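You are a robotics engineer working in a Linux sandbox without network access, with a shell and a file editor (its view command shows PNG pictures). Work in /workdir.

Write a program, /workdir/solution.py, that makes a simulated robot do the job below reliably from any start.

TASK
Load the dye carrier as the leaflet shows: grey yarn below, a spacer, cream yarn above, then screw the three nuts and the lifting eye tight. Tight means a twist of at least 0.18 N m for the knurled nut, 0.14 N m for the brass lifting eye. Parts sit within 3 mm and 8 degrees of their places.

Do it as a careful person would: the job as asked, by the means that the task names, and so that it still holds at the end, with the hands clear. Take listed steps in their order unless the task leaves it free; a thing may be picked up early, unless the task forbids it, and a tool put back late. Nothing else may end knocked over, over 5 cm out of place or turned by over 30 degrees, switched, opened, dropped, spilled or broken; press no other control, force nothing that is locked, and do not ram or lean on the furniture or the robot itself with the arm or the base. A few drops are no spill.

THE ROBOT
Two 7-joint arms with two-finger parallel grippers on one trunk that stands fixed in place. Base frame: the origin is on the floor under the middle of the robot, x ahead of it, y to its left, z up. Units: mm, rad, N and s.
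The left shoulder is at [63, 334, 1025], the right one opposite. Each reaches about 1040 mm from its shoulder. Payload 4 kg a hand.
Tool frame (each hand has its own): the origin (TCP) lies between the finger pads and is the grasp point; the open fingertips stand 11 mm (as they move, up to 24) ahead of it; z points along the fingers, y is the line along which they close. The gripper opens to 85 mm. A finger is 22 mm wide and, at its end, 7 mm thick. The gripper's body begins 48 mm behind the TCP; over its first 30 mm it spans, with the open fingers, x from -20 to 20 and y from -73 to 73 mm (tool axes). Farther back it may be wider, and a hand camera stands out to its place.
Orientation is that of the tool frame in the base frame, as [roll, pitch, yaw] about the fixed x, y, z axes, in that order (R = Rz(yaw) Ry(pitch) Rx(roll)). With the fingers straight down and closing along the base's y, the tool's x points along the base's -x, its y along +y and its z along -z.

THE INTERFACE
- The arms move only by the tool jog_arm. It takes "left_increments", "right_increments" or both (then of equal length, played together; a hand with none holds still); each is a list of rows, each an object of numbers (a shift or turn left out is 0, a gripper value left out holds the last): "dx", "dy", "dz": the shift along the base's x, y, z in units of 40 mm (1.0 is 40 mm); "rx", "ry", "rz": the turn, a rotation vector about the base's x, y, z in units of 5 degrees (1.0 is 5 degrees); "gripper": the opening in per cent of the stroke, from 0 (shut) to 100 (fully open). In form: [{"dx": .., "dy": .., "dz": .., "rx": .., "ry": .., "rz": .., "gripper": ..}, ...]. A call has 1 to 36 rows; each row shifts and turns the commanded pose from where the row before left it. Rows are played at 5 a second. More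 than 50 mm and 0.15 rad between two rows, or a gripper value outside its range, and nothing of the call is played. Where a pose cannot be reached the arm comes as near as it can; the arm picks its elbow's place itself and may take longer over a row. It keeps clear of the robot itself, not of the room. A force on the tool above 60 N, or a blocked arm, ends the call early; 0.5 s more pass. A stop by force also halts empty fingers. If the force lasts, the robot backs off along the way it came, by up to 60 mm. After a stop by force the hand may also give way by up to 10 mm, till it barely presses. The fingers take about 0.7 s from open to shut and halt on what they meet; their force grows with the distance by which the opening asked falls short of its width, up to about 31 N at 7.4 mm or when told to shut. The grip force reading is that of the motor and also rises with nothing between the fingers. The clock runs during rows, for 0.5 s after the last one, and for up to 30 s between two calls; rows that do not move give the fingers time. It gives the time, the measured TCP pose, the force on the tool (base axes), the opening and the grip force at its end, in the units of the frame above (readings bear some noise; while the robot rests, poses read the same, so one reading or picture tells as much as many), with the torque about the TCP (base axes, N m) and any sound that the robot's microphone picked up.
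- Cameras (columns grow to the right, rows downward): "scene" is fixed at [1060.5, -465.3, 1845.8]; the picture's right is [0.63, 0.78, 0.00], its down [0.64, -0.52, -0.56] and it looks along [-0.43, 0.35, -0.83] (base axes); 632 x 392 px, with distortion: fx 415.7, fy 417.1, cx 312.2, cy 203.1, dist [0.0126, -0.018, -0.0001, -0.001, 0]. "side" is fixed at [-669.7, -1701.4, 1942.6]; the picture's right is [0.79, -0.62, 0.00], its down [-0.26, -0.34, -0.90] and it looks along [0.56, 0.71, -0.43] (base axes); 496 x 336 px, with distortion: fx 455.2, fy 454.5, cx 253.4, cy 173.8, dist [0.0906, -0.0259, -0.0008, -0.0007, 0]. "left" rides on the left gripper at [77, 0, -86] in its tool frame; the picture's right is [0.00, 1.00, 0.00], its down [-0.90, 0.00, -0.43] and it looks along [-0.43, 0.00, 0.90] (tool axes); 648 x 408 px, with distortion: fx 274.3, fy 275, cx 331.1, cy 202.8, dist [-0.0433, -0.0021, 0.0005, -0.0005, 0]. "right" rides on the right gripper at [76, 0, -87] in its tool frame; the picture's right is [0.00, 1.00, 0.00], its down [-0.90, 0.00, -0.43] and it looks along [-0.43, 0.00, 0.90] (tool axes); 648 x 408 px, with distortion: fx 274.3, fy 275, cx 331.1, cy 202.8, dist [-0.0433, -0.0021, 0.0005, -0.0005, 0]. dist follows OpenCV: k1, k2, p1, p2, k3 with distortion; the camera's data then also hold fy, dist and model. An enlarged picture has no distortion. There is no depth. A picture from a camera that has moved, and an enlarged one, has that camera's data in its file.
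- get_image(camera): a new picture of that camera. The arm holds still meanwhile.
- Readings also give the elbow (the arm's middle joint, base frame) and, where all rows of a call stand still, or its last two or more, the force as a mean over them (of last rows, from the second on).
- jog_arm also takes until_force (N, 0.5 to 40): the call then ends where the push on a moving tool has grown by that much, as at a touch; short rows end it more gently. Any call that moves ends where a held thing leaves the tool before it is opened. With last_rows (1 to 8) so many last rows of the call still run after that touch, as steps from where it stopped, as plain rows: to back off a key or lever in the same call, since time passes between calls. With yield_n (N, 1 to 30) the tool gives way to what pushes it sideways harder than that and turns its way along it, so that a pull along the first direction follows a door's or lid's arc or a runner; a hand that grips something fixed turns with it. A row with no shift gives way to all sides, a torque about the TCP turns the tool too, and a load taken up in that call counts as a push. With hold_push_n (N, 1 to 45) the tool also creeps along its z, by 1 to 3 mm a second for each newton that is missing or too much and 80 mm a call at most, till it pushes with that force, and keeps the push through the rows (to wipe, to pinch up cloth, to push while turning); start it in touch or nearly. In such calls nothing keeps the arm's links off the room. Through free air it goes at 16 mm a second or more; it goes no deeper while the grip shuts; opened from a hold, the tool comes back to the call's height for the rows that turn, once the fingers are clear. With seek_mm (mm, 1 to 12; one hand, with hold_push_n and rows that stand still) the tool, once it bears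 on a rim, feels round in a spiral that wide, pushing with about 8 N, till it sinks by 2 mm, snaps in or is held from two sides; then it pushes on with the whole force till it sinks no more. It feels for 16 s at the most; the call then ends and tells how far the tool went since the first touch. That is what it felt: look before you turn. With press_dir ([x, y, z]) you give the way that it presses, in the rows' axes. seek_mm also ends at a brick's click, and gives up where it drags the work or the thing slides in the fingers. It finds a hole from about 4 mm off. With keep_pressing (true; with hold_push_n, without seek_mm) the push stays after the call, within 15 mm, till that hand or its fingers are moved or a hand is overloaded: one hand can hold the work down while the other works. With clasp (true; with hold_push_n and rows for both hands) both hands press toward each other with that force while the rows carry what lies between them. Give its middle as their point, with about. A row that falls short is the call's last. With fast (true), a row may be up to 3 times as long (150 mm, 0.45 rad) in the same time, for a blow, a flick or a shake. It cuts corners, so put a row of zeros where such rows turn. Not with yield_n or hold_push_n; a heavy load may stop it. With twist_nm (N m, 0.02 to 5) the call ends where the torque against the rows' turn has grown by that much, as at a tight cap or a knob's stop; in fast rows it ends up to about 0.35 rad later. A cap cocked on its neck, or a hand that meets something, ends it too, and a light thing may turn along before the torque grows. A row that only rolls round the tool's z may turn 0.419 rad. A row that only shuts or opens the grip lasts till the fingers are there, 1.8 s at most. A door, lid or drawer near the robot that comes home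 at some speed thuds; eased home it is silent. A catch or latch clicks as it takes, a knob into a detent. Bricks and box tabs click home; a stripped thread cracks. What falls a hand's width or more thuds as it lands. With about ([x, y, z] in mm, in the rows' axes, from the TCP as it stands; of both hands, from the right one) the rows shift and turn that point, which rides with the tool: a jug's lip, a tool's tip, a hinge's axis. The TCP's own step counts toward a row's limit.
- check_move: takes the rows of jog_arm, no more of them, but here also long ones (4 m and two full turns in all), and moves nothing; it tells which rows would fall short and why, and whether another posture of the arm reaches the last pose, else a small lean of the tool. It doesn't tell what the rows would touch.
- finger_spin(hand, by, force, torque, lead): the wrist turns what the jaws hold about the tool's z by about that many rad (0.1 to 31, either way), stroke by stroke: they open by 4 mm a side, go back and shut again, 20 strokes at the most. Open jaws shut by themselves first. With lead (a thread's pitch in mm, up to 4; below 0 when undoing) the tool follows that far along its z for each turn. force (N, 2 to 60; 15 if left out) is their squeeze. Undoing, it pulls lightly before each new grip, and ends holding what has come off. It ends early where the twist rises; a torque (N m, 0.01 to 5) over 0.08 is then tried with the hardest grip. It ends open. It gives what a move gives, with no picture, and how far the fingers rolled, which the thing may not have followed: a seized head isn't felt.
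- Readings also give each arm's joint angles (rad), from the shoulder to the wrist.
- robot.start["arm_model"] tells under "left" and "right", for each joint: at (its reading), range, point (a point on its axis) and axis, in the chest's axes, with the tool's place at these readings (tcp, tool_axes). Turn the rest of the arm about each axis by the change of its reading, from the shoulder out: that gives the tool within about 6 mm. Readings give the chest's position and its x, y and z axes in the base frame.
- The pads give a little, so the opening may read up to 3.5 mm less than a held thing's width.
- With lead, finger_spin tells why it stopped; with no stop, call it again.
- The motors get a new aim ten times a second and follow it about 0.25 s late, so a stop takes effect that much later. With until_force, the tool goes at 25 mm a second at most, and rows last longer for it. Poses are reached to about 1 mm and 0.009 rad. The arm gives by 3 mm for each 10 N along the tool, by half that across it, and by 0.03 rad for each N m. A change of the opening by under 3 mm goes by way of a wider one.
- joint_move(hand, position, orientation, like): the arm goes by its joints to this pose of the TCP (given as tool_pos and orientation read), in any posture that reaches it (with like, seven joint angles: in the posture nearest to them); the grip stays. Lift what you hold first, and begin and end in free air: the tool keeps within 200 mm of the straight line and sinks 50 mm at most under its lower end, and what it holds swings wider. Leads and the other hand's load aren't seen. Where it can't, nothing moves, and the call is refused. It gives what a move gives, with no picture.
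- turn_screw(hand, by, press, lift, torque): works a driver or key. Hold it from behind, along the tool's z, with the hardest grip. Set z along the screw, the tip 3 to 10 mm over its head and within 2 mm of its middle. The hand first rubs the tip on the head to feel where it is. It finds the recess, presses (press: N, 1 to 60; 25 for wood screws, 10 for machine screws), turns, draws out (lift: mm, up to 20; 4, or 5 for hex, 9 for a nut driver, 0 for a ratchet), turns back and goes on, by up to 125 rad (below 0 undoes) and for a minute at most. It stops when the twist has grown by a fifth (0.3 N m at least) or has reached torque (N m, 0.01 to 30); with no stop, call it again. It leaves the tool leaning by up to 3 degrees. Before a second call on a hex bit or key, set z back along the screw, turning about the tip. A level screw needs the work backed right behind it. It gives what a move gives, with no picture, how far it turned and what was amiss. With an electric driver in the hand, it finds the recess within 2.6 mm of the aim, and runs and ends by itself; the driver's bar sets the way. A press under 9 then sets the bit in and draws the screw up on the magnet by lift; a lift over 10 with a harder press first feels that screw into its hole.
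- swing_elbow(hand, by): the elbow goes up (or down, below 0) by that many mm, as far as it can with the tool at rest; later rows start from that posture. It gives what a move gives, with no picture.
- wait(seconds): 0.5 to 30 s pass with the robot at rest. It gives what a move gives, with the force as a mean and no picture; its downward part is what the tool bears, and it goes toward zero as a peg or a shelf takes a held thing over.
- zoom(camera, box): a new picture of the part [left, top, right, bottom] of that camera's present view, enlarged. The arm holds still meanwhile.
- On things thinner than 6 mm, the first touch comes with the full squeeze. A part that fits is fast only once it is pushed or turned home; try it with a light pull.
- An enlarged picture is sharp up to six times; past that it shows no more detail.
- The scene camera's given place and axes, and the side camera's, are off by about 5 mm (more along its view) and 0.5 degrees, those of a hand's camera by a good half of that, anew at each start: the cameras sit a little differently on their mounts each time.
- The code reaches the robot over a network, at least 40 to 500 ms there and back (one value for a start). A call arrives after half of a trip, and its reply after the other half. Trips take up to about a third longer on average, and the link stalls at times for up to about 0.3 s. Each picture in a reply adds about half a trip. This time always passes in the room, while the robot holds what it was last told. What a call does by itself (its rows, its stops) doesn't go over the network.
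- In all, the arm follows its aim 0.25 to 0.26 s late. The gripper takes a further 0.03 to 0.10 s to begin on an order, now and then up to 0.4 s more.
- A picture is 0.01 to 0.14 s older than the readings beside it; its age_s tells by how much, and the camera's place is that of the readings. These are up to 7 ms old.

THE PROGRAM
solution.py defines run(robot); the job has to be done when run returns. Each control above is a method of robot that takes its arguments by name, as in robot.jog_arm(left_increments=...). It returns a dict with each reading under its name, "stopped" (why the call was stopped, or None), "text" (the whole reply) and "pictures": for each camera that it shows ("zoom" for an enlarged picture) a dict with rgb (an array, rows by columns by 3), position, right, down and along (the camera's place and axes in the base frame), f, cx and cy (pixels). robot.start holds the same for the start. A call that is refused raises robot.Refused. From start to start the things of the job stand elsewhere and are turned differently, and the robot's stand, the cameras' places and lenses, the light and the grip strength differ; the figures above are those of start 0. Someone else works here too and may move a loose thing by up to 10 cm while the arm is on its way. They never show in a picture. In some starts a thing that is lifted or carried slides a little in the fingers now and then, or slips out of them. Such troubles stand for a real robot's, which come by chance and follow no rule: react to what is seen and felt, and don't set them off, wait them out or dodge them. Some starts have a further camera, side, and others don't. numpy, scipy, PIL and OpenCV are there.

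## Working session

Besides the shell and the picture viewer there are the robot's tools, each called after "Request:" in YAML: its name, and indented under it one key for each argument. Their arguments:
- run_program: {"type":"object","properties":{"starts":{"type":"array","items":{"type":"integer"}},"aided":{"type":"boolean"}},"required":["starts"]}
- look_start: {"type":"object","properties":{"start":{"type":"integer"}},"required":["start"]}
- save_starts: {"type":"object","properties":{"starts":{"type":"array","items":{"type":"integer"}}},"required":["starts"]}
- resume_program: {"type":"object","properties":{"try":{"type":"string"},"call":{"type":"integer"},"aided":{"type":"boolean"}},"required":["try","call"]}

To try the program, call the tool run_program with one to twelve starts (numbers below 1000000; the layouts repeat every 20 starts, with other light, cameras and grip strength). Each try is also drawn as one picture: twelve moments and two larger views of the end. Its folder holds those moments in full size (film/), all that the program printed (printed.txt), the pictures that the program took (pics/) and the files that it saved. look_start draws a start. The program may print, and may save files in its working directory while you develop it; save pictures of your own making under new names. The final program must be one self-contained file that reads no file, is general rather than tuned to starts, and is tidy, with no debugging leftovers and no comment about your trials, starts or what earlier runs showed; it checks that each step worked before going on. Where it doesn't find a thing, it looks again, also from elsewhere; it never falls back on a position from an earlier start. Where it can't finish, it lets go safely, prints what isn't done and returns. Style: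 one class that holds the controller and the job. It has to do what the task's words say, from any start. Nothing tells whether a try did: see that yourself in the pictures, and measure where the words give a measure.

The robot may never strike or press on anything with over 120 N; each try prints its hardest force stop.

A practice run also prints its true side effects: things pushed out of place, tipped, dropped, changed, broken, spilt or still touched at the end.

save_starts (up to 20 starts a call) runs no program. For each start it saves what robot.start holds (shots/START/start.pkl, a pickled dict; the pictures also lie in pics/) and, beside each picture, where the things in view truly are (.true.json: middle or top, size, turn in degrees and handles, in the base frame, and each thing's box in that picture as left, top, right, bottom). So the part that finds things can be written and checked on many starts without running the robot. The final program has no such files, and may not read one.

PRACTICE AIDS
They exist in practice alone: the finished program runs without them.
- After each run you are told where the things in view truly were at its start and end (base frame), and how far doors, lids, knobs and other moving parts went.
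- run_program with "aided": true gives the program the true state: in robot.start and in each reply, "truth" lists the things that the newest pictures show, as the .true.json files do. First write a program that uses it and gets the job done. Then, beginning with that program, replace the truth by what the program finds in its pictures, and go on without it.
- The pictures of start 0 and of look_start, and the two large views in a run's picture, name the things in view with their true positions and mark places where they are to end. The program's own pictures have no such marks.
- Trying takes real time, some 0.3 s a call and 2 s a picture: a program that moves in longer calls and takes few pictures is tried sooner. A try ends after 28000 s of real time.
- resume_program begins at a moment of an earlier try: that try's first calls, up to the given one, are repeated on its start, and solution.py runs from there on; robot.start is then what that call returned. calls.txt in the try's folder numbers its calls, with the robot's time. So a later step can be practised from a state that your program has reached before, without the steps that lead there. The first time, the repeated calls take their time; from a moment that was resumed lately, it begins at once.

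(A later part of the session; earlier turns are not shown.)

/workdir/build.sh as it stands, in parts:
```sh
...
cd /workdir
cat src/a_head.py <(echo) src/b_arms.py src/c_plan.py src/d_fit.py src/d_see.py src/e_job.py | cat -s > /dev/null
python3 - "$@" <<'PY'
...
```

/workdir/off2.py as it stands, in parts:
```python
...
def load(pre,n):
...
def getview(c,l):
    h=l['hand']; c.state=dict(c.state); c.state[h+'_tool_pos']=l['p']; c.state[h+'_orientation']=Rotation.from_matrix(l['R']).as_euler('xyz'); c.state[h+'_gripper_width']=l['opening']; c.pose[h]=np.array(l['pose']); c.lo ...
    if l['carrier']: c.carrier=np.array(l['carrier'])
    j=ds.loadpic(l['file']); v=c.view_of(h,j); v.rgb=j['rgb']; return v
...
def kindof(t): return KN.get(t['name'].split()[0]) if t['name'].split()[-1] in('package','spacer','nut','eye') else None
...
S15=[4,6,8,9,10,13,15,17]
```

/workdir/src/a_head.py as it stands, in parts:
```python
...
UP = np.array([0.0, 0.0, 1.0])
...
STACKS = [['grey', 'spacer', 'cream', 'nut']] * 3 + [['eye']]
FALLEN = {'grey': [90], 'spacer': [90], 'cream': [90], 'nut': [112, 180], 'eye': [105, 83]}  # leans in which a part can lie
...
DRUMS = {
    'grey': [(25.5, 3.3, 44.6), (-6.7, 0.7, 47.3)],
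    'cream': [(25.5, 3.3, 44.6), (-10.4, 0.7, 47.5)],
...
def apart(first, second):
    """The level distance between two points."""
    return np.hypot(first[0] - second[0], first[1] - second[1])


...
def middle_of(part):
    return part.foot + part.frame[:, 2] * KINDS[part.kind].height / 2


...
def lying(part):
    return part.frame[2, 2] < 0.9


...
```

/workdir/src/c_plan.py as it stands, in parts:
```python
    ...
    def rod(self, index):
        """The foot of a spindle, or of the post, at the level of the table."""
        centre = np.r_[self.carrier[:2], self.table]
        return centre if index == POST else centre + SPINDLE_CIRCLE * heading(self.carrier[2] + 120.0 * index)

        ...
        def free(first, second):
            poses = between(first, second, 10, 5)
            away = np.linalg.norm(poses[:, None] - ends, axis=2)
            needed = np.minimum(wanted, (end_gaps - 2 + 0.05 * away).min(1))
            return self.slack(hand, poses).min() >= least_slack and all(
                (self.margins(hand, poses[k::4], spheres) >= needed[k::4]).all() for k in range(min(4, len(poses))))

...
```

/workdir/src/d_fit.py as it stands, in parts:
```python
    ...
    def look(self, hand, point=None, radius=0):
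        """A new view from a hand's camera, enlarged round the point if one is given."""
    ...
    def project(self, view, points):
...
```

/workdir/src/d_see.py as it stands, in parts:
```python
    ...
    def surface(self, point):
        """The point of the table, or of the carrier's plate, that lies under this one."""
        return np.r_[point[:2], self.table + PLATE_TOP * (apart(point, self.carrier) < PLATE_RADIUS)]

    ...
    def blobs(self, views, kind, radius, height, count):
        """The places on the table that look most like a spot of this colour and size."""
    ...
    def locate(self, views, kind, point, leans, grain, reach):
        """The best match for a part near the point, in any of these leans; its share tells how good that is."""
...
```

```bash
cd /workdir; cat src/d_fit.py src/d_see.py
```

```text
    # ---------------------------------------------------------------- pictures

    def view_of(self, hand, picture):
        """A picture as brightness, warmth and greenness, with its camera and where the fingers cover it."""
        red, green, blue = np.moveaxis(np.log(picture['rgb'].astype(np.float32) + 6), 2, 0)
        view = Record(hand=hand, image=np.dstack([(red + green + blue) / 3, red - blue, green - (red + blue) / 2]),
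                      place=np.array(picture['position'], float), f=picture['f'], middle=[picture['cx'], picture['cy']],
                      frame=np.array([picture[name] for name in ('right', 'down', 'along')], float).T,
                      bend=picture.get('dist', [0, 0])[:2], free=np.ones(red.shape, np.uint8))
        (place, frame), half, tip = self.measured(hand), self.opening(hand) / 2, fingertip(self.opening(hand))
        pad = grid((-12, 12), (half - 1, half + 10), (tip + 2, tip - 38))
        outer = grid((-13, 13), (half + 2, half + 34), (tip - 40, tip - 60))
        inner = np.vstack([grid((-20, 20), (half + 2, half + 16), (tip - 28,)), grid((-20, 20), (4, 50), (-62,))])
        for corners, side in itertools.product((pad, outer, inner, grid((-20, 20), (0, 40), (-46, -62))), (1, -1)):
            pixels = self.project(view, place + corners * [1, side, 1] @ frame.T)
            cv2.fillConvexPoly(view.free, cv2.convexHull(pixels.astype(np.int32)), 0)
        return view

    def lens_of(self, hand):
        """A hand's whole view, in its tool frame."""
        (place, frame), view = self.measured(hand), self.view_of(hand, self.state['pictures'][hand])
        view.place, view.frame = (view.place - place) @ frame, frame.T @ view.frame
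        return view

    def look(self, hand, point=None, radius=0):
        """A new view from a hand's camera, enlarged round the point if one is given."""
        if point is None:
            return self.view_of(hand, self.robot.get_image(camera=hand)['pictures'][hand])
        (place, frame), whole = self.measured(hand), copy(self.lens[hand])
        whole.place, whole.frame = place + frame @ whole.place, frame @ whole.frame
        corners = self.project(whole, point + radius * grid((-1, 1), (-1, 1)) @ whole.frame.T)
        size = np.array(whole.free.shape[::-1])
        low = np.clip(corners.min(0), 0, size - 40)
        box = [int(side) for side in (*low, *np.clip(corners.max(0), low + 40, size))]
        return self.view_of(hand, self.robot.zoom(camera=hand, box=box)['pictures']['zoom'])

    def camera(self, view):
        """The camera's place and axes, corrected for the way it sits on its mount."""
        mount = self.mount[view.hand]
        return view.place + view.frame @ mount[:3], view.frame @ rotation(mount[3:])

    def project(self, view, points):
        place, frame = self.camera(view)
        local = (points - place) @ frame
        flat = local[..., :2] / np.maximum(local[..., 2:], 1)
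        if view.bend[0]:
            square = np.minimum((flat ** 2).sum(-1, keepdims=True), 3)
            flat *= 1 + view.bend[0] * square + view.bend[1] * square ** 2
        return (flat * view.f + view.middle).astype(np.float32)

    def sample(self, view, image, points):
        """The image's values at a two-dimensional array of points."""
        return cv2.remap(image, self.project(view, points), None, cv2.INTER_LINEAR, borderMode=cv2.BORDER_REPLICATE)

    def in_view(self, view, points):
        return cv2.remap(view.free, self.project(view, points), None, cv2.INTER_NEAREST) > 0

    def contour(self, view, body, others=()):
        """What the view should show of a body's outline: points, normals and the colours inside them."""
        camera = self.camera(view)[0]
        lines = [outline(item, camera) for item in body]
        points, normals = (np.vstack(part) for part in zip(*lines))
        colours = np.repeat([colour_of(item) for item in body], [len(line[0]) for line in lines], axis=0)
        seen = self.in_view(view, points[None])[0]
        for item in [*body, *others]:
            seen &= ~hidden(points, camera, item)
        return points[seen], normals[seen], colours[seen]

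    def edges(self, view, points, normals, colours, band):
        """How strong an edge with the wanted colour on its inner side runs through each point."""
        scale = view.f / np.linalg.norm(points[0].mean(0) - view.place)
        band = max(band, 1.3 / scale, 0.8)
        image = cv2.GaussianBlur(view.image, (0, 0), 0.5 * band * scale)
        deep, inner, outer = (self.sample(view, image, points + k * band * normals) for k in (-1.7, -1, 1))
        inside = likeness(deep - self.wood[view.hand], colours[:, 0], colours[:, 1])
        return inside * np.linalg.norm((outer - inner) * CONTRAST, axis=-1)

    def search(self, views, bodies, shifts, band, others=()):
        """Of these bodies, each tried at all the shifts, the one that matches the views best."""
        best = -1, None
        for body in bodies:
            total, count = np.zeros(len(shifts)), 5
            for view in views:
                points, normals, colours = self.contour(view, body, others)
                if len(points):
                    total += saturated(self.edges(view, points + shifts[:, None], normals, colours, band)).sum(1)
                    count += len(points)
            if total.max() / count > best[0]:
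                best = total.max() / count, moved(body, shifts[total.argmax()])
        return best[1]

    def fit(self, views, body, freedom, reaches, others=()):
        """Draws a body onto the edges near it. Returns it with the share of its outline that was found.

        Each row of freedom is a likely change: shift and turn of the body, then of the camera's mount.
        """
        freedom = np.pad(freedom, ((0, 0), (0, 12 - freedom.shape[1])))
        total, share = np.zeros(len(freedom)), 0.0
        for reach in reaches:
            steps, matches = np.linspace(-reach, reach, 15), []
            for view in views:
                points, normals, colours = self.contour(view, body, others)
                if len(points) < 8:
                    continue
                strength = self.edges(view, points + steps[:, None, None] * normals, normals, colours, reach / 4)
                peak = 1 + (strength * np.exp(-(steps[:, None] / reach) ** 2))[1:-1].argmax(0)
                before, top, after = (strength[peak + k, np.arange(len(peak))] for k in (-1, 0, 1))
                offset = np.clip((after - before) / np.maximum(4 * top - 2 * before - 2 * after, 1e-6), -1, 1)
                camera, frame = self.camera(view)
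                slopes = np.c_[normals, np.radians(np.cross(points - body[0].foot, normals)),
                               -normals @ frame, -np.radians(np.cross(points - camera, normals)) @ frame]
                matches.append(np.c_[steps[peak] + offset * reach / 7, saturated(top), slopes @ freedom.T])
            if not matches:
                return body, 0.0
            matches = np.vstack(matches)
            gaps, trust, slopes = matches[:, 0], matches[:, 1], matches[:, 2:]
            weights = trust
            for _ in range(4):
                change = np.linalg.solve(slopes.T * weights @ slopes + np.eye(len(total)), slopes.T * weights @ gaps - total)
                weights = trust / (1 + ((gaps - slopes @ change) * 3 / reach) ** 2)
            total, step, share = total + change, change @ freedom, weights.sum() / (len(weights) + 5)
            body = moved(body, step[:3], step[3:6])
            self.mount[views[0].hand] += step[6:]
        return body, share

    # ---------------------------------------------------------------- finding things

    def carrier_body(self):
        """The carrier with all that is on its spindles."""
        body = [thing('plate', self.rod(POST), self.carrier[2]), thing('post', self.rod(POST))]
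        for index in range(POST):
            body.append(thing('spindle', self.rod(index)))
            body += [thing(kind, self.rod(index) + UP * KINDS[kind].seat) for kind in self.loaded[index]]
        return body

    def surface(self, point):
        """The point of the table, or of the carrier's plate, that lies under this one."""
        return np.r_[point[:2], self.table + PLATE_TOP * (apart(point, self.carrier) < PLATE_RADIUS)]

    def best_views(self, views, point):
        """Those of the views that show a point best."""
        views = sorted(views, key=lambda view: np.linalg.norm(view.place - point))
        return [view for view in views if self.in_view(view, point[None, None] + 20 * UP).all()][:4] or views[:1]

    def blobs(self, views, kind, radius, height, count):
        """The places on the table that look most like a spot of this colour and size."""
        xs, ys = np.arange(250, 1000, 4.0), np.arange(-800, 700, 4.0)
        points = grid(xs, ys, [self.table + height]).reshape(len(xs), len(ys), 3)
        total, seen = 0, 0.3
        for view in views:
            inside = self.in_view(view, points)
            total += inside * likeness(self.sample(view, view.image, points) - self.wood[view.hand], *COLOURS[kind])
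            seen += inside
        share = (total / seen).astype(np.float32)
        score = cv2.GaussianBlur(share, (0, 0), radius / 7) - cv2.GaussianBlur(share, (0, 0), radius / 3)
        peaks = np.argwhere((score == cv2.dilate(score, np.ones((9, 9)))) & (score > 0.06))
        return [points[i, j] - UP * height for i, j in sorted(peaks, key=lambda peak: -score[tuple(peak)])[:count]]

    def locate(self, views, kind, point, leans, grain, reach):
        """The best match for a part near the point, in any of these leans; its share tells how good that is."""
        others = self.carrier_body() if apart(point, self.carrier) < 220 else ()
        steps, parts = np.arange(-reach, reach + 1, grain), []
        for lean in leans:
            turns = bool(lean % 180 or kind == 'eye')
            yaws = np.arange(0, 360 if lean % 90 else 180, 15.0) if turns else [0.0]
            bodies = [[resting(kind, self.surface(point), yaw, lean)] for yaw in yaws]
            body = self.search(views, bodies, grid(steps, steps), 0.8 * grain, others)
            reaches = np.array([2, 1.3, 1, 1]) * (grain if len(views) > 1 else 1.3)
            (part,), part.share = self.fit(views, body, np.diag([5, 5, 0, 0, 0, 10 * turns]), reaches, others)
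            parts.append(part)
        return max(parts, key=lambda part: part.share)

    def find_carrier(self, views, places, yaws, reach, others=()):
        """Looks for the carrier round these places and takes over what it finds. Returns whether it did."""
        known, steps = self.carrier, np.arange(-reach, reach + 1, 4.0)
        for place in places:
            near, bodies = self.best_views(views, place), []
            plate = self.search(near, [[thing('plate', place)]], grid(steps, steps), 4, others)[0]
            for yaw in yaws:
                self.carrier = np.r_[plate.foot[:2], yaw]
                bodies.append(self.carrier_body())
            body = self.search(near, bodies, np.zeros((1, 3)), 3, others)
            body, share = self.fit(near, body, np.diag([5, 5, 0, 0, 0, 5]), (8, 5, 3), others)
            self.note('find_carrier', share, body[0].foot, yaw_of(body[0]))
            if share > 0.25:
                self.carrier = np.r_[body[0].foot[:2], yaw_of(body[0])]
                return True
        self.carrier = known
        return False

    def find_easel(self, views):
        steps = np.arange(-120, 121, 15.0)
        bodies = [[thing('easel', place, yaw)] for place in self.blobs(views, 'easel', 150, 60, 2) for yaw in range(-21, 22, 6)]
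        if bodies:
            body = self.search(views, bodies, grid(steps, steps), 12)
            (easel,), share = self.fit(views, body, np.diag([20, 20, 0, 0, 0, 5]), (28, 18, 10, 6, 6))
            self.note('easel', share, easel.foot, yaw_of(easel))
            if share > 0.2:
                self.easel = self.easel_spheres(easel)

    def open_rods(self, kind):
        """The rods that still lack a part of this kind."""
        return [index for index, stack in enumerate(STACKS) if kind in stack and kind not in self.loaded[index]]

    def find_parts(self, views):
        """Lists the loose parts. Where more things look like a part than there are, it keeps the likeliest."""
        self.parts = []
        for kind in filter(self.open_rods, KINDS):
            size, wanted, found = KINDS[kind], len(self.open_rods(kind)), []
            places = self.blobs(views, kind, size.radius, 0.55 * size.height, 6)
            for leans, (rank, place) in itertools.product(([0], FALLEN[kind]), enumerate(places)):
                sure = [part for part in found + self.parts if part.share > 0.38]
                if leans[0] and sum(part.kind == kind for part in sure) >= wanted:
                    break
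                if all(apart(place, middle_of(part)) > 25 for part in sure):
                    part = self.locate(self.best_views(views, place), kind, place, leans, 3, 12)
                    if part.share > 0.24 and min(apart(middle_of(part), self.rod(index)) for index in range(4)) > 16:
                        part.share -= sum(doubt for other, spot, doubt in self.doubts if other == kind and apart(place, spot) < 20)
                        part.share -= 0.01 * rank + 0.1 * (apart(place, (550, -100)) > 620)
                        found.append(part)
            self.note('found', kind, [(*middle_of(p)[:2].round().tolist(), round(float(p.frame[2, 2]), 1), round(float(p.share), 2)) for p in found])
            for part in sorted(found, key=lambda part: -part.share):
                if all(apart(middle_of(part), middle_of(other)) > 25 for other in self.parts):
                    if sum(other.kind == kind for other in self.parts) < wanted:
                        self.parts.append(part)
                    elif not self.spots:
                        self.doubts.append((kind, middle_of(part), 0.12))

    def survey(self, shift):
        """Looks down on the whole table with both hands, finds the carrier and returns the views."""
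        views = []
        for hand, ys in ('left', (300, 30)), ('right', (-400, -100)):
            self.take_turn(hand)
            self.grip(hand, 85)
            self.travel(hand, self.rest_pose(hand))
            for x, y, tilt in (440, ys[0], 24), (600, ys[0], 28), (600, ys[1], 28), (440, ys[1], 24):
                self.move(hand, np.array([x + shift[0], y + shift[1], self.table + 340, 0, tilt, 0]))
                views.append(self.look(hand))
            if hand not in self.wood:
                colours = np.vstack([view.image[:220:4, ::4].reshape(-1, 3) for view in views[-4:]])
                self.wood[hand] = np.median(colours[np.abs(colours[:, 1] - np.percentile(colours[:, 1], 70)) < 0.12], axis=0)
        if self.carrier is None:
            found = self.find_carrier(views, self.blobs(views, 'plate', PLATE_RADIUS, PLATE_TOP, 5), np.arange(-60, 60, 8.0), 24)
        else:
            found = self.find_carrier(views, [self.rod(POST)], self.carrier[2] + np.arange(-40, 41, 8.0), 108)
        if not len(self.easel):
            self.find_easel(views)
        if not found:
            raise RuntimeError('the carrier was not found')
        return views

    def look_round(self):
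        """Surveys the table, from other places each time, and lists the loose parts."""
        views = self.survey(self.random.uniform((-60, -70), (10, 70)) * bool(self.wood))
        if not self.spots:
            self.calibrate()
        self.find_parts(views)
        if not self.spots:
            places = [self.surface(middle_of(part)) for part in self.parts]
            self.spots = [(one + other) / 2 for one, other in itertools.combinations_with_replacement(places, 2)]

    def calibrate(self):
        """Learns the table's height and how the cameras sit on the hands, by looking at the carrier from all sides."""
        point, views = self.rod(POST) + UP * 90, {'right': [], 'left': []}
        for hand, (tilt, roll, distance) in itertools.product(views, ((25, -100, 150), (15, 0, 130), (48, 0, 150), (25, 100, 150))):
            self.take_turn(hand)
            pose = self.viewpoint(hand, point, distance, tilt, roll)
            if pose is not None:
                self.travel(hand, pose)
                views[hand].append(self.look(hand, point, 110))
        for unsure in 20, 0:
            heights, freedom = [self.table], np.diag([20, 20, unsure, 0, 0, 10, 3, 3, 3, 0.4, 0.4, 0.4])
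            for hand in views:
                self.mount[hand] = np.zeros(6)
                body, share = self.fit(views[hand], self.carrier_body(), freedom, (12, 8, 5, 3, 2, 1.5, 1.5))
                self.note('calibrate', hand, len(views[hand]), share, body[0].foot, yaw_of(body[0]), self.mount[hand])
                if share < 0.3:
                    self.carrier = None
                    raise RuntimeError('the carrier was not seen clearly')
                self.carrier = np.r_[body[0].foot[:2], yaw_of(body[0])]
                heights.append(body[0].foot[2])
            self.table = np.median(heights)

    def sight(self, hand, part):
        """Looks at a loose part from close by and corrects its place."""
        middle = middle_of(part)
        leans = [0, *FALLEN[part.kind]] if lying(part) or part.share < 0.38 else [0]
        seen = self.locate([self.look(hand, middle + 5 * UP, 55)], part.kind, middle, leans, 2, 14)
        self.note('sight', part.kind, seen.share, middle_of(seen), middle_of(seen) - middle, seen.frame[2, 2], yaw_of(seen))
        if seen.share < 0.27:
            self.doubts.append((part.kind, middle, 0.25))
            raise RuntimeError(f'the {KINDS[part.kind].name} is not where it was seen')
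        part.foot, part.frame = seen.foot, seen.frame

    def check_carrier(self, hand, others):
        """Corrects the carrier's place from where the hand now is. Returns whether it was seen."""
        for attempt in range(2):
            views = [self.look(hand, self.rod(POST) + UP * 60, 115)]
            body, share = self.fit(views, self.carrier_body(), np.diag([4, 4, 0, 0, 0, 4]), (6, 4, 2.5, 1.5, 1.2), others)
            self.note('carrier', share, body[0].foot[:2], yaw_of(body[0]))
            if share > 0.21:
                self.carrier = np.r_[body[0].foot[:2], self.carrier[2] + wrap(yaw_of(body[0]) - self.carrier[2])]
                return True
            yaws = self.carrier[2] + np.arange(-40, 41, 8.0)
            if attempt or not self.find_carrier([self.look(hand)], [self.rod(POST)], yaws, 108, others):
                return False

    def in_hand(self, hand):
        """The held part as it is believed to be."""
        (place, frame), part, pose = self.measured(hand), self.held[hand], self.pose[hand]
        return thing(part.kind, place + frame @ part.offset, pose[3], part.tilt - pose[4], 90)

    def check_hold(self, hand):
        """Looks whether the held part has sunk or turned in the fingers, and corrects for that."""
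        part, item, (place, frame) = self.held[hand], self.in_hand(hand), self.measured(hand)
        size, ahead, across = KINDS[part.kind], heading(self.pose[hand][3]), heading(self.pose[hand][3] + 90)
        views = [self.look(hand, item.foot + UP * 0.7 * size.height, size.radius + 16)]
        swing = np.r_[np.cross(UP * (size.grip + 6), across) * np.radians(2), 2 * across]
        freedom = np.array([[0, 0, 2, 0, 0, 0], [*0.15 * ahead, 0, 0, 0], [*0.5 * across, 0, 0, 0], swing])
        body = self.search(views, [[item]], grid([0], [0], np.arange(-13, 1.0)), 1.2)
        (seen,), share = self.fit(views, body, freedom, (4, 3, 2, 1.5, 1))
        sunk, lean = item.foot[2] - seen.foot[2], np.degrees(np.arcsin(seen.frame[:, 2] @ ahead))
        self.note('hold', share, sunk, lean, (seen.foot - item.foot) @ ahead)
        if share > 0.2 and abs(lean) > 3:
            part.offset, part.tilt = (seen.foot - place) @ frame * [1, 0, 1], self.pose[hand][4] + lean
        elif share > 0.2 and sunk > 3:
            part.offset = part.offset - sunk * UP @ frame

    def seen_on(self, hand, index):
        """Looks for the top part of a rod. Returns it, with the height of its foot over the table, or None."""
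        kind = self.loaded[index][-1]
        size = KINDS[kind]
        self.check_carrier(hand, [thing(kind, self.rod(index) + UP * size.rest)])
        seat = self.rod(index) + UP * size.seat
        others = [item for item in self.carrier_body() if item.kind != kind or np.linalg.norm(item.foot - seat) > 1]
        views = [self.look(hand, seat + UP * 0.8 * size.height, 50)]
        bodies = [[thing(kind, seat, yaw)] for yaw in (np.arange(0, 180, 10.0) if kind == 'eye' else [0.0])]
        body = self.search(views, bodies, grid([0], [0], np.arange(-1, self.tip(index)[2] - seat[2], 1.5)), 1.2, others)
        (part,), share = self.fit(views, body, np.diag([0.5, 0.5, 1, 0, 0, 5 * (kind == 'eye')]), (3, 2, 1.5, 1.2), others)
        part.height = part.foot[2] - self.table
        self.note('seen_on', kind, index, share, part.foot - seat, yaw_of(part))
        return part if share > (0.14 if kind == 'grey' else 0.24) else None

    def inspect(self, hand, index, highest):
        """Like seen_on, but looks again from the side where the part is not seen, or higher than it should be."""
        part = self.seen_on(hand, index)
        for tilt in 45, 25:
            if part and part.height < highest:
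                break
            pose = self.viewpoint(hand, self.tip(index), 90, tilt)
            if pose is not None:
                self.travel(hand, pose)
                part = self.seen_on(hand, index) or part
        if not part:
            raise RuntimeError(f'the {KINDS[self.loaded[index].pop()].name} is not on the carrier')
        return part
```

```bash
cd /workdir; cat src/e_job.py; cat src/z_tip.py; cat rlog.py
```

```text
    # ---------------------------------------------------------------- moving parts

    def take(self, plan):
        """Plans a move and checks its part from close by until the two agree, then picks the part up.

        Returns the move, or None if there is none.
        """
        for _ in range(5):
            move = plan()
            self.note('move', move and (move.part.kind, move.hand, getattr(move, 'rod', None), move.pose.round()))
            if not move:
                return None
            hand, part, upright = move.hand, move.part, upright_at(move.part, move.pose)
            self.take_turn(hand)
            self.grip(hand, width_of(part) + 22)
            self.travel(hand, raised(move.pose, HOVER))
            self.sight(hand, part)
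            pose = self.grip_pose(part, *move.pose[3:5])
            if np.abs(pose - move.pose).max() < 6 and abs(askew(part, pose[3])) < 30 and abs(upright_at(part, pose) - upright) < 10:
                self.pick(hand, part, pose)
                return move
        raise RuntimeError('the place of a part stays unsure')

    def pick(self, hand, part, pose):
        """Goes down on a part, grips it and lifts it."""
        width = width_of(part)
        self.grip(hand, width + 16)
        self.move(hand, raised(pose, HOVER - 15))
        self.move(hand, pose, until_force=5)
        if self.pose[hand][2] < pose[2] + 4 and abs(self.grip(hand, 0) - width) < 4.5:
            self.take_over(hand, part)
            self.parts = [other for other in self.parts if other is not part]
        else:
            self.grip(hand, width + 16)
        self.note('picked', self.opening(hand), self.pose[hand][2] - pose[2])
        self.move(hand, raised(pose, HOVER))
        if not (self.held[hand] and self.holds(hand)):
            raise RuntimeError(f'the {KINDS[part.kind].name} did not come up with the hand')

    def take_over(self, hand, part):
        """Notes how a part that has just been gripped sits in the fingers."""
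        place, frame = self.measured(hand)
        part.tilt = upright_at(part, self.pose[hand])
        part.offset = (middle_of(part) - place) @ frame * [1, 0, 1] - vertical(part.tilt) * KINDS[part.kind].height / 2
        self.held[hand] = part

    def set_down(self, hand):
        """Stands whatever the hand holds on a free spot of the table."""
        part = self.held[hand]
        if part and self.holds(hand):
            plan = self.down_plan(hand)
            self.note('down', part.tilt, plan and plan.pose.round())
            if not plan:
                raise RuntimeError(f'there is no room to put the {KINDS[part.kind].name} down')
            self.travel(hand, raised(plan.pose, HOVER))
            if self.holds(hand):
                self.move(hand, raised(plan.pose, -1), until_force=4)
                self.grip(hand, width_of(part) + 22)
                self.play(hand, [None] * 4)
                self.move(hand, raised(plan.pose, HOVER))
        self.held[hand] = None

    def foot_height(self, hand):
        return self.in_hand(hand).foot[2] - self.table

    def line_up(self, hand, index):
        """Brings the held part over a rod's tip and returns the plan for putting it on."""
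        part = self.held[hand]
        for _ in range(4):
            tip, offset, tilt = self.tip(index), part.offset, part.tilt
            plan = self.place_plan(hand, part.kind, index, offset, tilt)
            if not plan:
                break
            self.travel(hand, self.pose_for(tip + UP * 14, offset, plan.yaw, tilt))
            if not self.holds(hand):
                if apart(self.in_hand(hand).foot, tip) < 12:
                    return plan
                raise RuntimeError(f'the {KINDS[part.kind].name} slipped out of the fingers')
            self.check_hold(hand)
            if not self.check_carrier(hand, [self.in_hand(hand)]):
                break
            if np.linalg.norm(self.tip(index) - tip) + np.linalg.norm(part.offset - offset) < 4 and abs(part.tilt - tilt) < 3:
                return plan
        raise RuntimeError(f'the {KINDS[part.kind].name} could not be lined up with its rod')

    def lower(self, hand, index, plan):
        """Slides the held part down its rod, feeling round where it catches."""
        part, rod, tip = self.held[hand], self.rod(index), self.tip(index)[2] - self.table
        stages = [(plan.release - 4, 6, 4)] if part.kind in TWIST else [(tip - 12, 4, 4), (plan.release, 4, 12)]
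        pattern = [*1.8 * heading(np.arange(0, 360, 90.0)), *3.4 * heading(np.arange(45, 405, 60.0))]
        shift = np.zeros(3)

        def at(height):
            return self.pose_for(rod + shift + UP * height, part.offset, plan.yaw, part.tilt)

        if self.holds(hand) and self.foot_height(hand) > tip + 5:
            self.move(hand, at(tip + 5))
        for goal, tolerance, force in stages:
            while self.holds(hand) and self.foot_height(hand) > goal + tolerance:
                self.move(hand, at(goal), until_force=force)
                height, push = self.foot_height(hand), self.reading(hand, 'ft_force') * [1, 1, 0]
                self.note('lower', part.kind, round(height, 1), goal, shift.round(1), self.reading(hand, 'ft_force'), self.opening(hand))
                guided = height < tip - 25
                if height <= goal + tolerance or not self.holds(hand) or (guided and not pattern):
                    break
                if not pattern:
                    self.move(hand, raised(self.pose[hand], tip + 14 - height))
                    raise RuntimeError(f'the {KINDS[part.kind].name} does not go on its rod')
                step = pattern.pop(0)
                if guided:
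                    shift = (self.in_hand(hand).foot - rod) * [1, 1, 0] + 0.1 * push
                else:
                    shift = shift + 0.25 * push if np.linalg.norm(push) > 2.5 else step
                    self.move(hand, raised(self.pose[hand], 6), at(height + 6))

    def withdraw(self, hand, index):
        """Opens the fingers and goes straight up until they are over the rod's tip and the part on it."""
        size = KINDS[self.held[hand].kind]
        self.grip(hand, size.width + 10)
        self.held[hand] = None
        top = max(self.tip(index)[2], self.table + size.rest + size.height)
        self.move(hand, raised(self.pose[hand], max(0, top + 30 - self.pose[hand][2])))

    def put_on(self, hand, index):
        """Puts the held part on a rod. Where it is then seen to hang too high, the hand takes hold of it again."""
        part, plan = self.held[hand], self.line_up(hand, index)
        highest = KINDS[part.kind].rest + (4.5 if part.kind in TWIST else 8)
        for _ in range(3):
            self.lower(hand, index, plan)
            self.withdraw(hand, index)
            clear = self.pose[hand]
            self.loaded[index].append(part.kind)
            part = self.inspect(hand, index, highest)
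            if part.height < highest:
                return
            pose = self.grip_pose(part, plan.yaw, clear[4])
            self.travel(hand, raised(pose, max(25, clear[2] - pose[2])))
            self.move(hand, pose, until_force=5)
            self.grip(hand, 0)
            self.take_over(hand, part)
            self.loaded[index].pop()
        self.withdraw(hand, index)
        raise RuntimeError(f'the {KINDS[part.kind].name} does not go down on its rod')

    # ---------------------------------------------------------------- screwing

    def turn(self, plan, height, yaw, step, before=(), after=(), **options):
        """Turns the hand about the rod to the yaw, ending with the part's foot at the height.

        Returns whether the twist stopped it.
        """
        hand, offset = plan.hand, self.stroke_offset(plan.kind, plan.tilt)
        start = self.pose[hand]
        count = int(abs(yaw - start[3]) / step) + 1
        feet = np.linspace(start[:3] + axes(start) @ offset, plan.axis + UP * height, count + 1)[1:]
        poses = [self.pose_for(point, offset, angle, plan.tilt)
                 for point, angle in zip(feet, np.linspace(start[3], yaw, count + 1)[1:])]
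        why = self.play(hand, [*before, *poses, *after], **options)
        if self.holds(hand):
            place, frame = self.measured(hand)
            across = unit(frame[:, 1] * [1, 1, 0])
            plan.axis += 0.5 * across * ((place + frame @ offset - plan.axis) @ across)
            self.pose[hand][3] += wrap(bearing(-frame[:, 1]) - 90 - self.pose[hand][3]) if why else 0
        self.note('turn', round(self.pose[hand][3], 1), plan.axis[:2].round(1), self.reading(hand, 'ft_force'), self.reading(hand, 'torque'), self.opening(hand), self.reading(hand, 'grip_force'), (why or '')[20:70])
        return 'torque' in (why or '')

    def twist(self, plan):
        """The torque that the hand now puts on the screw, as a mean of several readings."""
        readings = []
        for _ in range(3):
            self.state = self.robot.wait(seconds=0.5)
            lever = (self.measured(plan.hand)[0] - plan.axis) / 1000
            readings.append(self.reading(plan.hand, 'torque')[2] + np.cross(lever, self.reading(plan.hand, 'ft_force'))[2])
        self.note('twist', np.round(readings, 2))
        return np.mean(readings)

    def tighten(self, plan, height):
        """Turns on slowly with the hardest grip. Returns whether the wanted twist was felt."""
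        if plan.kind == 'nut':
            self.turn(plan, height, plan.high, 22, before=[44], after=[None, 0], fast=True)
        end = max(plan.low, self.pose[plan.hand][3] - 60)
        return self.turn(plan, height, end, 1.7, twist_nm=max(0.1, TWIST[plan.kind] - self.twist(plan)))

    def run_down(self, plan, height, yaw):
        """Turns the part in strokes, from this height and yaw on. Returns whether it came tight."""
        hand, size, eye = plan.hand, KINDS[plan.kind], plan.kind == 'eye'
        low, squeeze = (plan.high - 90, 0) if eye else (plan.low, size.width - 6.0)
        tries = 0
        for _ in range(int(((height - size.seat) / PITCH + 3) * 360 / (plan.high - low))):
            self.turn(plan, height, yaw, 22, before=[44], after=[None, squeeze], fast=True)
            if tries > 4 or (not self.holds(hand) and self.opening(hand) < squeeze + 1.5):
                break
            if not eye:
                squeeze += np.clip((self.reading(hand, 'grip_force') - 19) / 8, -2, 2)
            lower = height - PITCH * (yaw - low) / 360
            fast = plan.tilt == 0 and lower > size.seat + 0.7
            stopped = self.turn(plan, lower - 0.3, low, 22 if fast else 8, twist_nm=0.15, fast=bool(fast))
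            height = max(size.seat, height - PITCH * (yaw - self.pose[hand][3]) / 360)
            if stopped and self.tighten(plan, height - 0.3) and self.tighten(plan, height - 0.3):
                return True
            tries += stopped
            yaw = plan.high - eye * ((plan.high - self.pose[hand][3] + 1) % 90 - 1)
        return False

    def screw(self, index):
        """Screws the top part of a rod tight and looks that it is down on its seat."""
        kind = self.loaded[index][-1]
        size, plan = KINDS[kind], self.stroke_plan(kind, index)
        self.note('screw', plan)
        if not plan:
            raise RuntimeError(f'there is no room to turn the {size.name}')
        hand, offset = plan.hand, self.stroke_offset(kind, plan.tilt)
        self.take_turn(hand)
        self.grip(hand, 44)
        self.travel(hand, self.pose_for(self.rod(index) + UP * (size.rest + 25), offset, plan.high, plan.tilt))
        part = self.inspect(hand, index, np.inf)
        height = size.rest if part.height > size.seat + 3 else max(size.seat, part.height)
        yaw = plan.high - (kind == 'eye') * ((plan.high - yaw_of(part)) % 90)
        plan.axis = self.rod(index)
        self.travel(hand, self.pose_for(plan.axis + UP * (size.rest + 25), offset, yaw, plan.tilt))
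        self.move(hand, self.pose_for(plan.axis + UP * height, offset, yaw, plan.tilt), until_force=5)
        tight = self.run_down(plan, height, yaw)
        self.note('screwed', tight)
        self.grip(hand, 44)
        self.move(hand, raised(self.pose[hand], 30))
        if not tight or self.inspect(hand, index, size.seat + 4.5).height > size.seat + 4.5:
            raise RuntimeError(f'the {size.name} did not come tight on its seat')
        self.tight.add(index)

    # ---------------------------------------------------------------- the job

    def undone(self):
        """What is still to do, in words."""
        steps = []
        for index, stack in enumerate(STACKS):
            rod = 'the post' if index == POST else f'spindle {index + 1}'
            steps += [f'put the {KINDS[kind].name} on {rod}' for kind in stack if kind not in self.loaded[index]]
            steps += [f'screw the {KINDS[stack[-1]].name} on {rod} tight'] * (index not in self.tight)
        return steps

    def advance(self):
        """Does the next step of the job."""
        for index, stack in enumerate(STACKS):
            if self.loaded[index] == stack and index not in self.tight:
                return self.screw(index)
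        kind = next(filter(self.open_rods, KINDS))
        move = self.take(lambda: self.load_plan(kind, self.open_rods(kind)))
        if move:
            return self.put_on(move.hand, move.rod)
        if self.take(lambda: self.shift_plan(kind)):
            raise RuntimeError(f'the {KINDS[kind].name} has to be stood up or moved first')
        raise RuntimeError(f'no {KINDS[kind].name} was found within reach')

    def start_afresh(self):
        """Empties the hands and looks over the table."""
        for hand in HANDS:
            if hand not in self.pose:
                self.reset_posture(hand)
            self.set_down(hand)
        self.look_round()

    def run(self):
        patience = PATIENCE
        while self.undone() and patience:
            try:
                self.start_afresh()
                while self.undone():
                    self.advance()
                    patience = PATIENCE
            except (RuntimeError, self.robot.Refused) as error:
                print(f'Setback: {error}.')
                self.note('SETBACK', error)
                patience -= 1
        for hand in self.pose:
            try:
                self.set_down(hand)
                self.travel(hand, self.rest_pose(hand))
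            except (RuntimeError, self.robot.Refused) as error:
                print(f'The {hand} hand could not be cleared: {error}.')
        print('Not done: ' + '; '.join(self.undone()) + '.' if self.undone() else 'The carrier is loaded and screwed tight.')


def run(robot):
    CarrierLoader(robot).run()

CAP = 640
def _tip(job, kind, rng, again=False):
    parts = [p for p in job.parts if p.kind == kind and lying(p) == again]
    parts = [min(parts, key=lambda p: p.foot[0])]
    def plan():
        ps = [job.pick_plan(h, p, t) for h in HANDS for p in parts for t in (-30, -20, -10, 0)]
        for q in filter(None, ps): q.cost += 3 * q.pose[4]
        if again:
            ps = []
            for h in HANDS:
                for t in (-30, -20, -10, 0):
                    pose = job.grip_pose(parts[0], yaw_of(parts[0]) + 180, t); pose[3] = wrap(pose[3])
                    if job.slack(h, [pose, raised(pose, HOVER)]).min() > 0 and job.clearance(h, pose, 54, job.obstacles(without=parts[0]))[0] > 2:
                        ps.append(Record(cost=t, hand=h, part=parts[0], pose=pose))
        return cheapest(ps)
    m = job.take(plan)
    if not m: return job.note('TIP none', kind)
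    part, size = m.part, KINDS[kind]
    mid = part.offset + vertical(part.tilt) * size.height / 2
    part.tilt = 62.; part.offset = mid - vertical(62) * (max(size.radius, 20) + 5)
    old = job.yaws
    for k in range(8):
        y = rng.uniform(-130, 130) if k < 7 else 0
        job.yaws = lambda h, p, step=10: (old(h, p)[1] + np.array([y]), old(h, p)[1] + y)
        d = job.down_plan(m.hand)
        if d and d.pose[4] > 57: break
    del job.yaws
    job.down_plan = lambda h: d
    job.set_down(m.hand); del job.down_plan
    job.parts.append(resting(kind, job.surface(d.pose[:3] + axes(d.pose) @ mid), d.pose[3] + 180, FALLEN[kind][0])); job.parts[-1].share = .3
    job.note('TIPPED', kind, middle_of(job.parts[-1]))
def run(robot):
    spy = _Spy(robot); spy.job = job = CarrierLoader(spy)
    rng = np.random.default_rng(int(abs(robot.start['left_tool_pos'][0] * 10 + robot.start['right_tool_pos'][1] * 1000)))
    try:
        job.start_afresh()
        for kind, again in [(rng.choice(['grey', 'cream', 'spacer']), False), ('eye', False), ('nut', False)] + [('nut', True)] * int(rng.uniform() < .5):
            try: _tip(job, str(kind), rng, again)
            except (RuntimeError, ValueError) as e: job.note('TIPFAIL', kind, e); job.set_down('left'); job.set_down('right')
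        for round_ in range(4):
            job.look_round()
            down = [p for p in job.parts if lying(p)]
            print('round', round_, round(job.state['time_s']), len(job.parts), [(p.kind, middle_of(p)[:2].round().tolist(), round(float(p.frame[2, 2]), 1)) for p in down])
            if not down and len(job.parts) == 13: break
            for p in down:
                try:
                    m = job.take(lambda: cheapest(job.pick_plan(h, p, t) for h in HANDS for t in range(-35, 56, 5)))
                    if m:
                        d = job.down_plan(m.hand); job.down_plan = lambda h: d
                        try: job.set_down(m.hand)
                        finally: del job.down_plan
                        job.parts.append(thing(p.kind, job.surface(d.pose[:3] + axes(d.pose) @ p.offset))); job.parts[-1].share = .3
                    else: print('no plan', p.kind)
                except RuntimeError as e: print('setback', e); job.set_down('left'); job.set_down('right')
    except _Cap: print('CAP')
import sys,json,re
d=sys.argv[1]; t0=float(sys.argv[2]); t1=float(sys.argv[3]) if len(sys.argv)>3 else 1e9
E=[]
for l in open(d+'/log.txt'):
    if not l[:1].isdigit(): continue
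    t=float(l.split()[0])
    if re.search(r' (find_carrier|turn|easel) ',l): continue
    if ' found ' in l and '0.0, 0.' not in l and ', -' not in re.sub(r'\(-?[\d.]+, -?[\d.]+,','',l): continue
    E.append((t,0,re.sub(r'array|\.0\b|\s(?=\s)','',l.rstrip())[:170]))
seen=set()
for l in open(d+'/pics.jsonl'):
    j=json.loads(l)
    for q in j['truth']:
        if q['name'].split()[-1] in('package','spacer','nut','eye') and q['tilt']>8:
            k=(q['name'],tuple(q['centre']),q['tilt'])
            if k not in seen: seen.add(k); E.append((j['t'],-1,f"{j['t']}    TRUE {q['name'].split()[1]} {q['centre']} tilt {q['tilt']} yaw {q['yaw']}"))
for t,_,l in sorted(E,key=lambda e:e[:2]):
    if t0<=t<=t1: print(l)
```

```bash
cd /workdir; ls runs | tail -12; grep -h " found " runs/015_start4/log.txt | head -12 | cut -c1-330; echo; grep -h " sight " runs/015_*/log.txt | awk '{print $3,$4,$(NF-1)}' | sort | awk '{printf "%s:%s/%s ", $1,$2,$3}'; cat off2.py; cat t_ly2.py
```

```text
013_start5
013_start7
014_start4
014_start9
015_start10
015_start13
015_start15
015_start17
015_start4
015_start6
015_start8
015_start9
75.0 found grey [(688.0, 140.0, 1.0, 0.51), (561.0, 9.0, 1.0, 0.54), (660.0, -19.0, 1.0, 0.5)]
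75.0 found spacer [(612.0, 137.0, 1.0, 0.59), (480.0, 106.0, 1.0, 0.62), (473.0, 2.0, 1.0, 0.55)]
75.0 found cream [(644.0, -468.0, 1.0, 0.53), (542.0, -532.0, 1.0, 0.54), (478.0, -83.0, 1.0, 0.51)]
75.0 found nut [(784.0, -218.0, 1.0, 0.5), (543.0, -321.0, 1.0, 0.53), (512.0, -428.0, 1.0, 0.53), (550.0, -785.0, 1.0, 0.24)]
75.0 found eye [(573.0, -443.0, 1.0, 0.45)]
187.7 found grey [(688.0, 140.0, 1.0, 0.6), (661.0, -19.0, 1.0, 0.58)]
187.7 found spacer [(481.0, 107.0, 1.0, 0.59), (611.0, 138.0, 1.0, 0.55), (472.0, 2.0, 1.0, 0.52)]
187.7 found cream [(644.0, -469.0, 1.0, 0.51), (542.0, -533.0, 1.0, 0.54), (478.0, -84.0, 1.0, 0.51)]
187.7 found nut [(543.0, -322.0, 1.0, 0.53), (784.0, -218.0, 1.0, 0.57), (550.0, -786.0, 1.0, 0.13), (745.0, -346.0, 1.0, 0.27), (550.0, -778.0, -1.0, 0.18), (715.0, -605.0, -1.0, 0.24), (743.0, -342.0, -0.3, 0.09)]
187.7 found eye [(517.0, -256.0, 1.0, 0.37), (518.0, -259.0, -0.3, 0.49)]
244.9 found grey [(660.0, -18.0, 1.0, 0.51), (688.0, 141.0, 1.0, 0.51), (544.0, 121.0, 0.0, 0.24), (911.0, -656.0, 0.0, 0.12)]
244.9 found spacer [(481.0, 107.0, 1.0, 0.61), (471.0, 2.0, 1.0, 0.59), (611.0, 139.0, 1.0, 0.5)]

cream:0.34/0.0 cream:0.45/1.0 eye:0.26/-0.28 eye:0.32/-0.28 eye:0.33/-0.28 eye:0.35/1.0 eye:0.39/1.0 eye:0.4/1.0 eye:0.4/1.0 eye:0.42/1.0 eye:0.43/1.0 eye:0.44/-0.28 eye:0.44/-0.28 eye:0.44/-0.28 eye:0.44/-0.28 eye:0.44/-0.28 eye:0.44/-0.28 eye:0.44/-0.28 eye:0.44/-0.28 eye:0.45/-0.28 eye:0.45/1.0 eye:0.45/1.0 grey:0.27/0.0 grey:0.29/0.0 grey:0.43/0.0 grey:0.48/0.0 grey:0.48/1.0 grey:0.49/1.0 grey:0.54/1.0 grey:0.54/1.0 nut:0.13/-0.31 nut:0.15/-0.31 nut:0.16/-0.31 nut:0.19/-0.31 nut:0.19/-1.0 nut:0.22/1.0 nut:0.24/-0.31 nut:0.24/-1.0 nut:0.24/1.0 nut:0.28/-0.31 nut:0.28/1.0 nut:0.3/-1.0 nut:0.32/-0.31 nut:0.33/-0.31 nut:0.33/-1.0 nut:0.35/-0.31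 nut:0.37/-0.31 nut:0.37/-1.0 nut:0.38/-1.0 nut:0.39/-1.0 nut:0.39/-1.0 nut:0.41/-1.0 nut:0.41/-1.0 nut:0.42/-1.0 nut:0.43/-0.31 nut:0.43/-1.0 nut:0.44/-0.31 nut:0.44/-1.0 nut:0.44/-1.0 nut:0.45/-0.31 nut:0.45/-1.0 nut:0.46/-0.31 nut:0.46/-1.0 nut:0.5/-1.0 nut:0.6/1.0 nut:0.61/1.0 nut:0.63/1.0 nut:0.64/1.0 nut:0.66/1.0 nut:0.66/1.0 nut:0.68/1.0 nut:0.68/1.0 spacer:0.3/0.0 spacer:0.47/1.0 spacer:0.57/1.0 spacer:0.64/0.0 spacer:0.74/1.0 # offline harness for runs with the dev spy
import sys,pickle,time,json,glob,os,numpy as np,cv2,ds
np.set_printoptions(suppress=True,linewidth=200,precision=2)
exec(compile(''.join(open(f'src/{n}.py').read()+'\n' for n in('a_head','b_arms','c_plan','d_fit','d_see','e_job')),'sol','exec'),globals())
class Fake:
    Refused=KeyError
    def __init__(s,n): s.start=pickle.load(open(f'shots/{n%20}/start.pkl','rb'))
LOG=[]
CarrierLoader.note=lambda s,*a: LOG.append(a)
def load(pre,n):
    d=f'runs/{pre}_start{n}'
    fs=sorted((f for f in glob.glob(d+'/pics/*.png') if not os.path.basename(f).startswith('000') and os.path.basename(f)[0].isdigit()),key=lambda f:int(os.path.basename(f).split('_')[0]))
    L=[json.loads(l) for l in open(d+'/pics.jsonl')]
    assert len(L)==len(fs),(len(L),len(fs))
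    for l,f in zip(L,fs): l['file']=f
    c=CarrierLoader(Fake(n))
    for l in L:
        if l['wood']: c.wood[l['hand']]=np.array(l['wood']); c.mount[l['hand']]=np.array(l['mount'])
    c.table=L[-1]['table']; c.carrier=np.array(L[-1]['carrier'])
    return c,L
def getview(c,l):
    h=l['hand']; c.state=dict(c.state); c.state[h+'_tool_pos']=l['p']; c.state[h+'_orientation']=Rotation.from_matrix(l['R']).as_euler('xyz'); c.state[h+'_gripper_width']=l['opening']; c.pose[h]=np.array(l['pose']); c.loaded=l['loaded']
    if l['carrier']: c.carrier=np.array(l['carrier'])
    j=ds.loadpic(l['file']); v=c.view_of(h,j); v.rgb=j['rgb']; return v
def draw(c,v,body,others=(),z=1,im=None,col=(0,255,0)):
    if im is None:
        im=v.rgb[:,:,::-1].copy(); im[v.free==0]=im[v.free==0]*.7+np.array([60,0,0]); im=cv2.resize(im,None,fx=z,fy=z,interpolation=cv2.INTER_CUBIC)
    if body:
        p,n,_=c.contour(v,body,others)
        for a in c.project(v,p): cv2.circle(im,tuple((((a+.5)*z-.5)*16).round().astype(int).tolist()),16,col,-1,cv2.LINE_AA,4)
    return im
def tile(ims,cols,out='/tmp/a.png',sc=1):
    ims=[cv2.resize(i,None,fx=sc,fy=sc,interpolation=cv2.INTER_AREA) for i in ims] if sc!=1 else ims
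    H=max(i.shape[0] for i in ims);W=max(i.shape[1] for i in ims); M=np.zeros((-(-len(ims)//cols)*H,cols*W,3),np.uint8)
    for k,i in enumerate(ims): M[k//cols*H:k//cols*H+i.shape[0],k%cols*W:k%cols*W+i.shape[1]]=i
    cv2.imwrite(out,M)
KN={'grey':'grey','cream':'cream','orange':'spacer','knurled':'nut','brass':'eye'}
def kindof(t): return KN.get(t['name'].split()[0]) if t['name'].split()[-1] in('package','spacer','nut','eye') else None
def crop(im,c,v,p,r,z=1,size=260):
    u=(c.project(v,np.array(p,float)[None])[0]+.5)*z; k=r*v.f/np.linalg.norm(v.place-p)*z
    M=np.array([[size/2/k,0,size/2-u[0]*size/2/k],[0,size/2/k,size/2-u[1]*size/2/k]]); return cv2.warpAffine(im,M,(size,size),flags=cv2.INTER_CUBIC)
def label(im,s): cv2.putText(im,s,(3,14),0,.45,(0,255,255),1); return im
def surveys(L):
    out=[]
    for i,l in enumerate(L):
        if l['tag']=='survey':
            if not out or len(out[-1])==8 or L[i-1]['tag']!='survey': out.append([])
            out[-1].append(l)
    return [s for s in out if len(s)==8]
S15=[4,6,8,9,10,13,15,17]
from off2 import *
exec(sys.argv[1] if len(sys.argv)>1 else '')
R={}
for n in S15:
    c,L=load('015',n)
    for l in L:
        if l['tag']!='sight': continue
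        v=getview(c,l)
        for t in l['truth']:
            if kindof(t) and t['tilt']>8 and np.linalg.norm(c.project(v,np.array(t['centre'])[None])[0]-np.array(v.free.shape[::-1])/2)<110:
                k=kindof(t); p=c.locate([v],k,np.array(t['centre'])+[3,-3,0],[0,*FALLEN[k]],2,14)
                R.setdefault((k,t['tilt']),[]).append(f"{p.share:.2f}"+('' if abs(np.degrees(np.arccos(p.frame[2,2]))-t['tilt'])<5 and apart(middle_of(p),t['centre'])<4 else f'!({n},{np.degrees(np.arccos(p.frame[2,2])):.0f},{apart(middle_of(p),t["centre"]):.0f})'))
for k in sorted(R): print(k,*R[k])
```

```bash
cd /workdir; python3 - <<'E'
import re
def sub(f,a,b,n=1):
    s=open(f).read(); assert s.count(a)>=1,(f,a); open(f,'w').write(s.replace(a,b))
sub('src/a_head.py',"(25.5, 3.3, 44.6)","(25.2, 1.8, 46.1)")
f='src/d_see.py'
sub(f,"""            parts.append(part)
        return max(parts""","""            parts.append(part)
            if part.share > 0.5:
                break
        return max(parts""")
sub(f,"""            places = self.blobs(views, kind, size.radius, 0.55 * size.height, 6)
""","""            places = [place for place in self.blobs(views, kind, size.radius, 0.55 * size.height, 9) if self.off_rods(place)]
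""")
sub(f,"if part.share > 0.38]","if part.share > 0.42]")
sub(f,"if part.share > 0.24 and min(apart(middle_of(part), self.rod(index)) for index in range(4)) > 16:","if part.share > (0.2 if lying(part) else 0.24) and self.off_rods(middle_of(part)):")
sub(f,"0.1 * (apart(place, (550, -100)) > 620)","0.12 * (apart(place, self.carrier) > 500)")
sub(f,"""                if all(apart(middle_of(part), middle_of(other)) > 25 for other in self.parts):
                    if sum(other.kind == kind for other in self.parts) < wanted:
                        self.parts.append(part)
                    elif not self.spots:
                        self.doubts.append((kind, middle_of(part), 0.12))
""","""                if self.count(kind) < wanted and all(apart(middle_of(part), middle_of(other)) > 25 for other in self.parts):
                    self.parts.append(part)
            if not self.spots and self.count(kind) == wanted:
                others = [place for place in places if all(apart(place, part.foot) > 40 for part in self.parts)]
                self.doubts += [(kind, place, 0.12) for place in others]
""")
sub(f,"""    def find_parts(self, views):""","""    def off_rods(self, point):
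        return all(apart(point, self.rod(index)) > 16 for index in range(len(STACKS)))

    def count(self, kind):
        return sum(part.kind == kind for part in self.parts)

    def find_parts(self, views):""")
sub(f,"""            places = [self.surface(middle_of(part)) for part in self.parts]
            self.spots = [(one + other) / 2 for one, other in itertools.combinations_with_replacement(places, 2)]
""","""            self.spots = [self.surface(middle_of(part)) for part in self.parts]
""")
sub(f,"""        leans = [0, *FALLEN[part.kind]] if lying(part) or part.share < 0.38 else [0]
        seen = self.locate([self.look(hand, middle + 5 * UP, 55)], part.kind, middle, leans, 2, 14)
""","""        seen = self.locate([self.look(hand, middle + 5 * UP, 55)], part.kind, middle, [0, *FALLEN[part.kind]], 2, 14)
""")
E
cat > t_up.py <<'E'
from off2 import *
R={}
for n in S15:
    c,L=load('015',n)
    for l in L:
        if l['tag']!='sight': continue
        v=getview(c,l)
        for t in l['truth']:
            if kindof(t) and np.linalg.norm(c.project(v,np.array(t['centre'])[None])[0]-np.array(v.free.shape[::-1])/2)<110:
                k=kindof(t); pt=np.array(t['centre'])+[3,-3,0]
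                a=c.locate([v],k,pt,[0],2,14); b=c.locate([v],k,pt,FALLEN[k],2,14)
                R.setdefault((k,t['tilt']>8),[]).append(f"{a.share:.2f}/{b.share:.2f}")
for k in sorted(R): print(k,*R[k])
E
time python3 t_up.py; cat t_ly3.py
```

```text
('cream', False) 0.50/0.33
('cream', True) 0.14/0.43
('eye', False) 0.40/0.31 0.39/0.32 0.39/0.24 0.46/0.32 0.36/0.33 0.43/0.32 0.42/0.27 0.46/0.32
('eye', True) 0.24/0.46 0.24/0.42 0.21/0.47 0.20/0.45 0.23/0.47 0.23/0.46 0.22/0.47 0.21/0.47 0.21/0.45 0.23/0.46 0.22/0.34 0.23/0.39
('grey', False) 0.49/0.24 0.54/0.26 0.46/0.24 0.49/0.30
('grey', True) 0.13/0.36 0.16/0.46 0.13/0.38 0.17/0.42
('nut', False) 0.65/0.30 0.64/0.32 0.63/0.29 0.68/0.30 0.68/0.30 0.66/0.26 0.61/0.32 0.64/0.30 0.60/0.32
('nut', True) 0.16/0.51 0.20/0.50 0.15/0.52 0.20/0.39 0.22/0.73 0.24/0.64 0.15/0.47 0.15/0.57 0.15/0.50 0.16/0.52 0.17/0.49 0.17/0.34 0.18/0.22 0.25/0.62 0.26/0.62 0.18/0.51 0.15/0.45 0.13/0.45 0.15/0.43 0.18/0.67 0.22/0.65 0.15/0.43 0.16/0.55 0.15/0.53
('spacer', False) 0.57/0.27 0.47/0.21 0.73/0.28
('spacer', True) 0.13/0.42 0.27/0.64
from off2 import *
exec(sys.argv[1] if len(sys.argv)>1 else '')
ims=[]
for n in S15:
    c,L=load('015',n); done=set()
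    for S in surveys(L)[1:]:
        T={(t['name'],tuple(t['centre'])):t for l in S for t in l['truth'] if kindof(t) and t['tilt']>8}
        V=[getview(c,l) for l in S]
        for key,t in T.items():
            if key in done: continue
            done.add(key); k=kindof(t); P=c.blobs(V,k,KINDS[k].radius,.55*KINDS[k].height,20); d=[apart(p,t['centre']) for p in P]; r=int(np.argmin(d))
            W=c.best_views(V,P[r]); p=c.locate(W,k,P[r],FALLEN[k],3,12); u=c.locate(W,k,P[r],[0],3,12)
            print(n,k,t['tilt'],t['centre'],f'rank {r} off {d[r]:.0f} share {p.share:.2f} up {u.share:.2f} lean {np.degrees(np.arccos(p.frame[2,2])):.0f} err {apart(middle_of(p),t["centre"]):.0f}')
            ims.append(label(crop(draw(c,W[0],[p],z=4),c,W[0],t['centre'],50,4,200),f'{n} {k} {t["tilt"]}'))
tile(ims,8)
real	0m33.487s
user	0m31.399s
sys	0m0.178s
```

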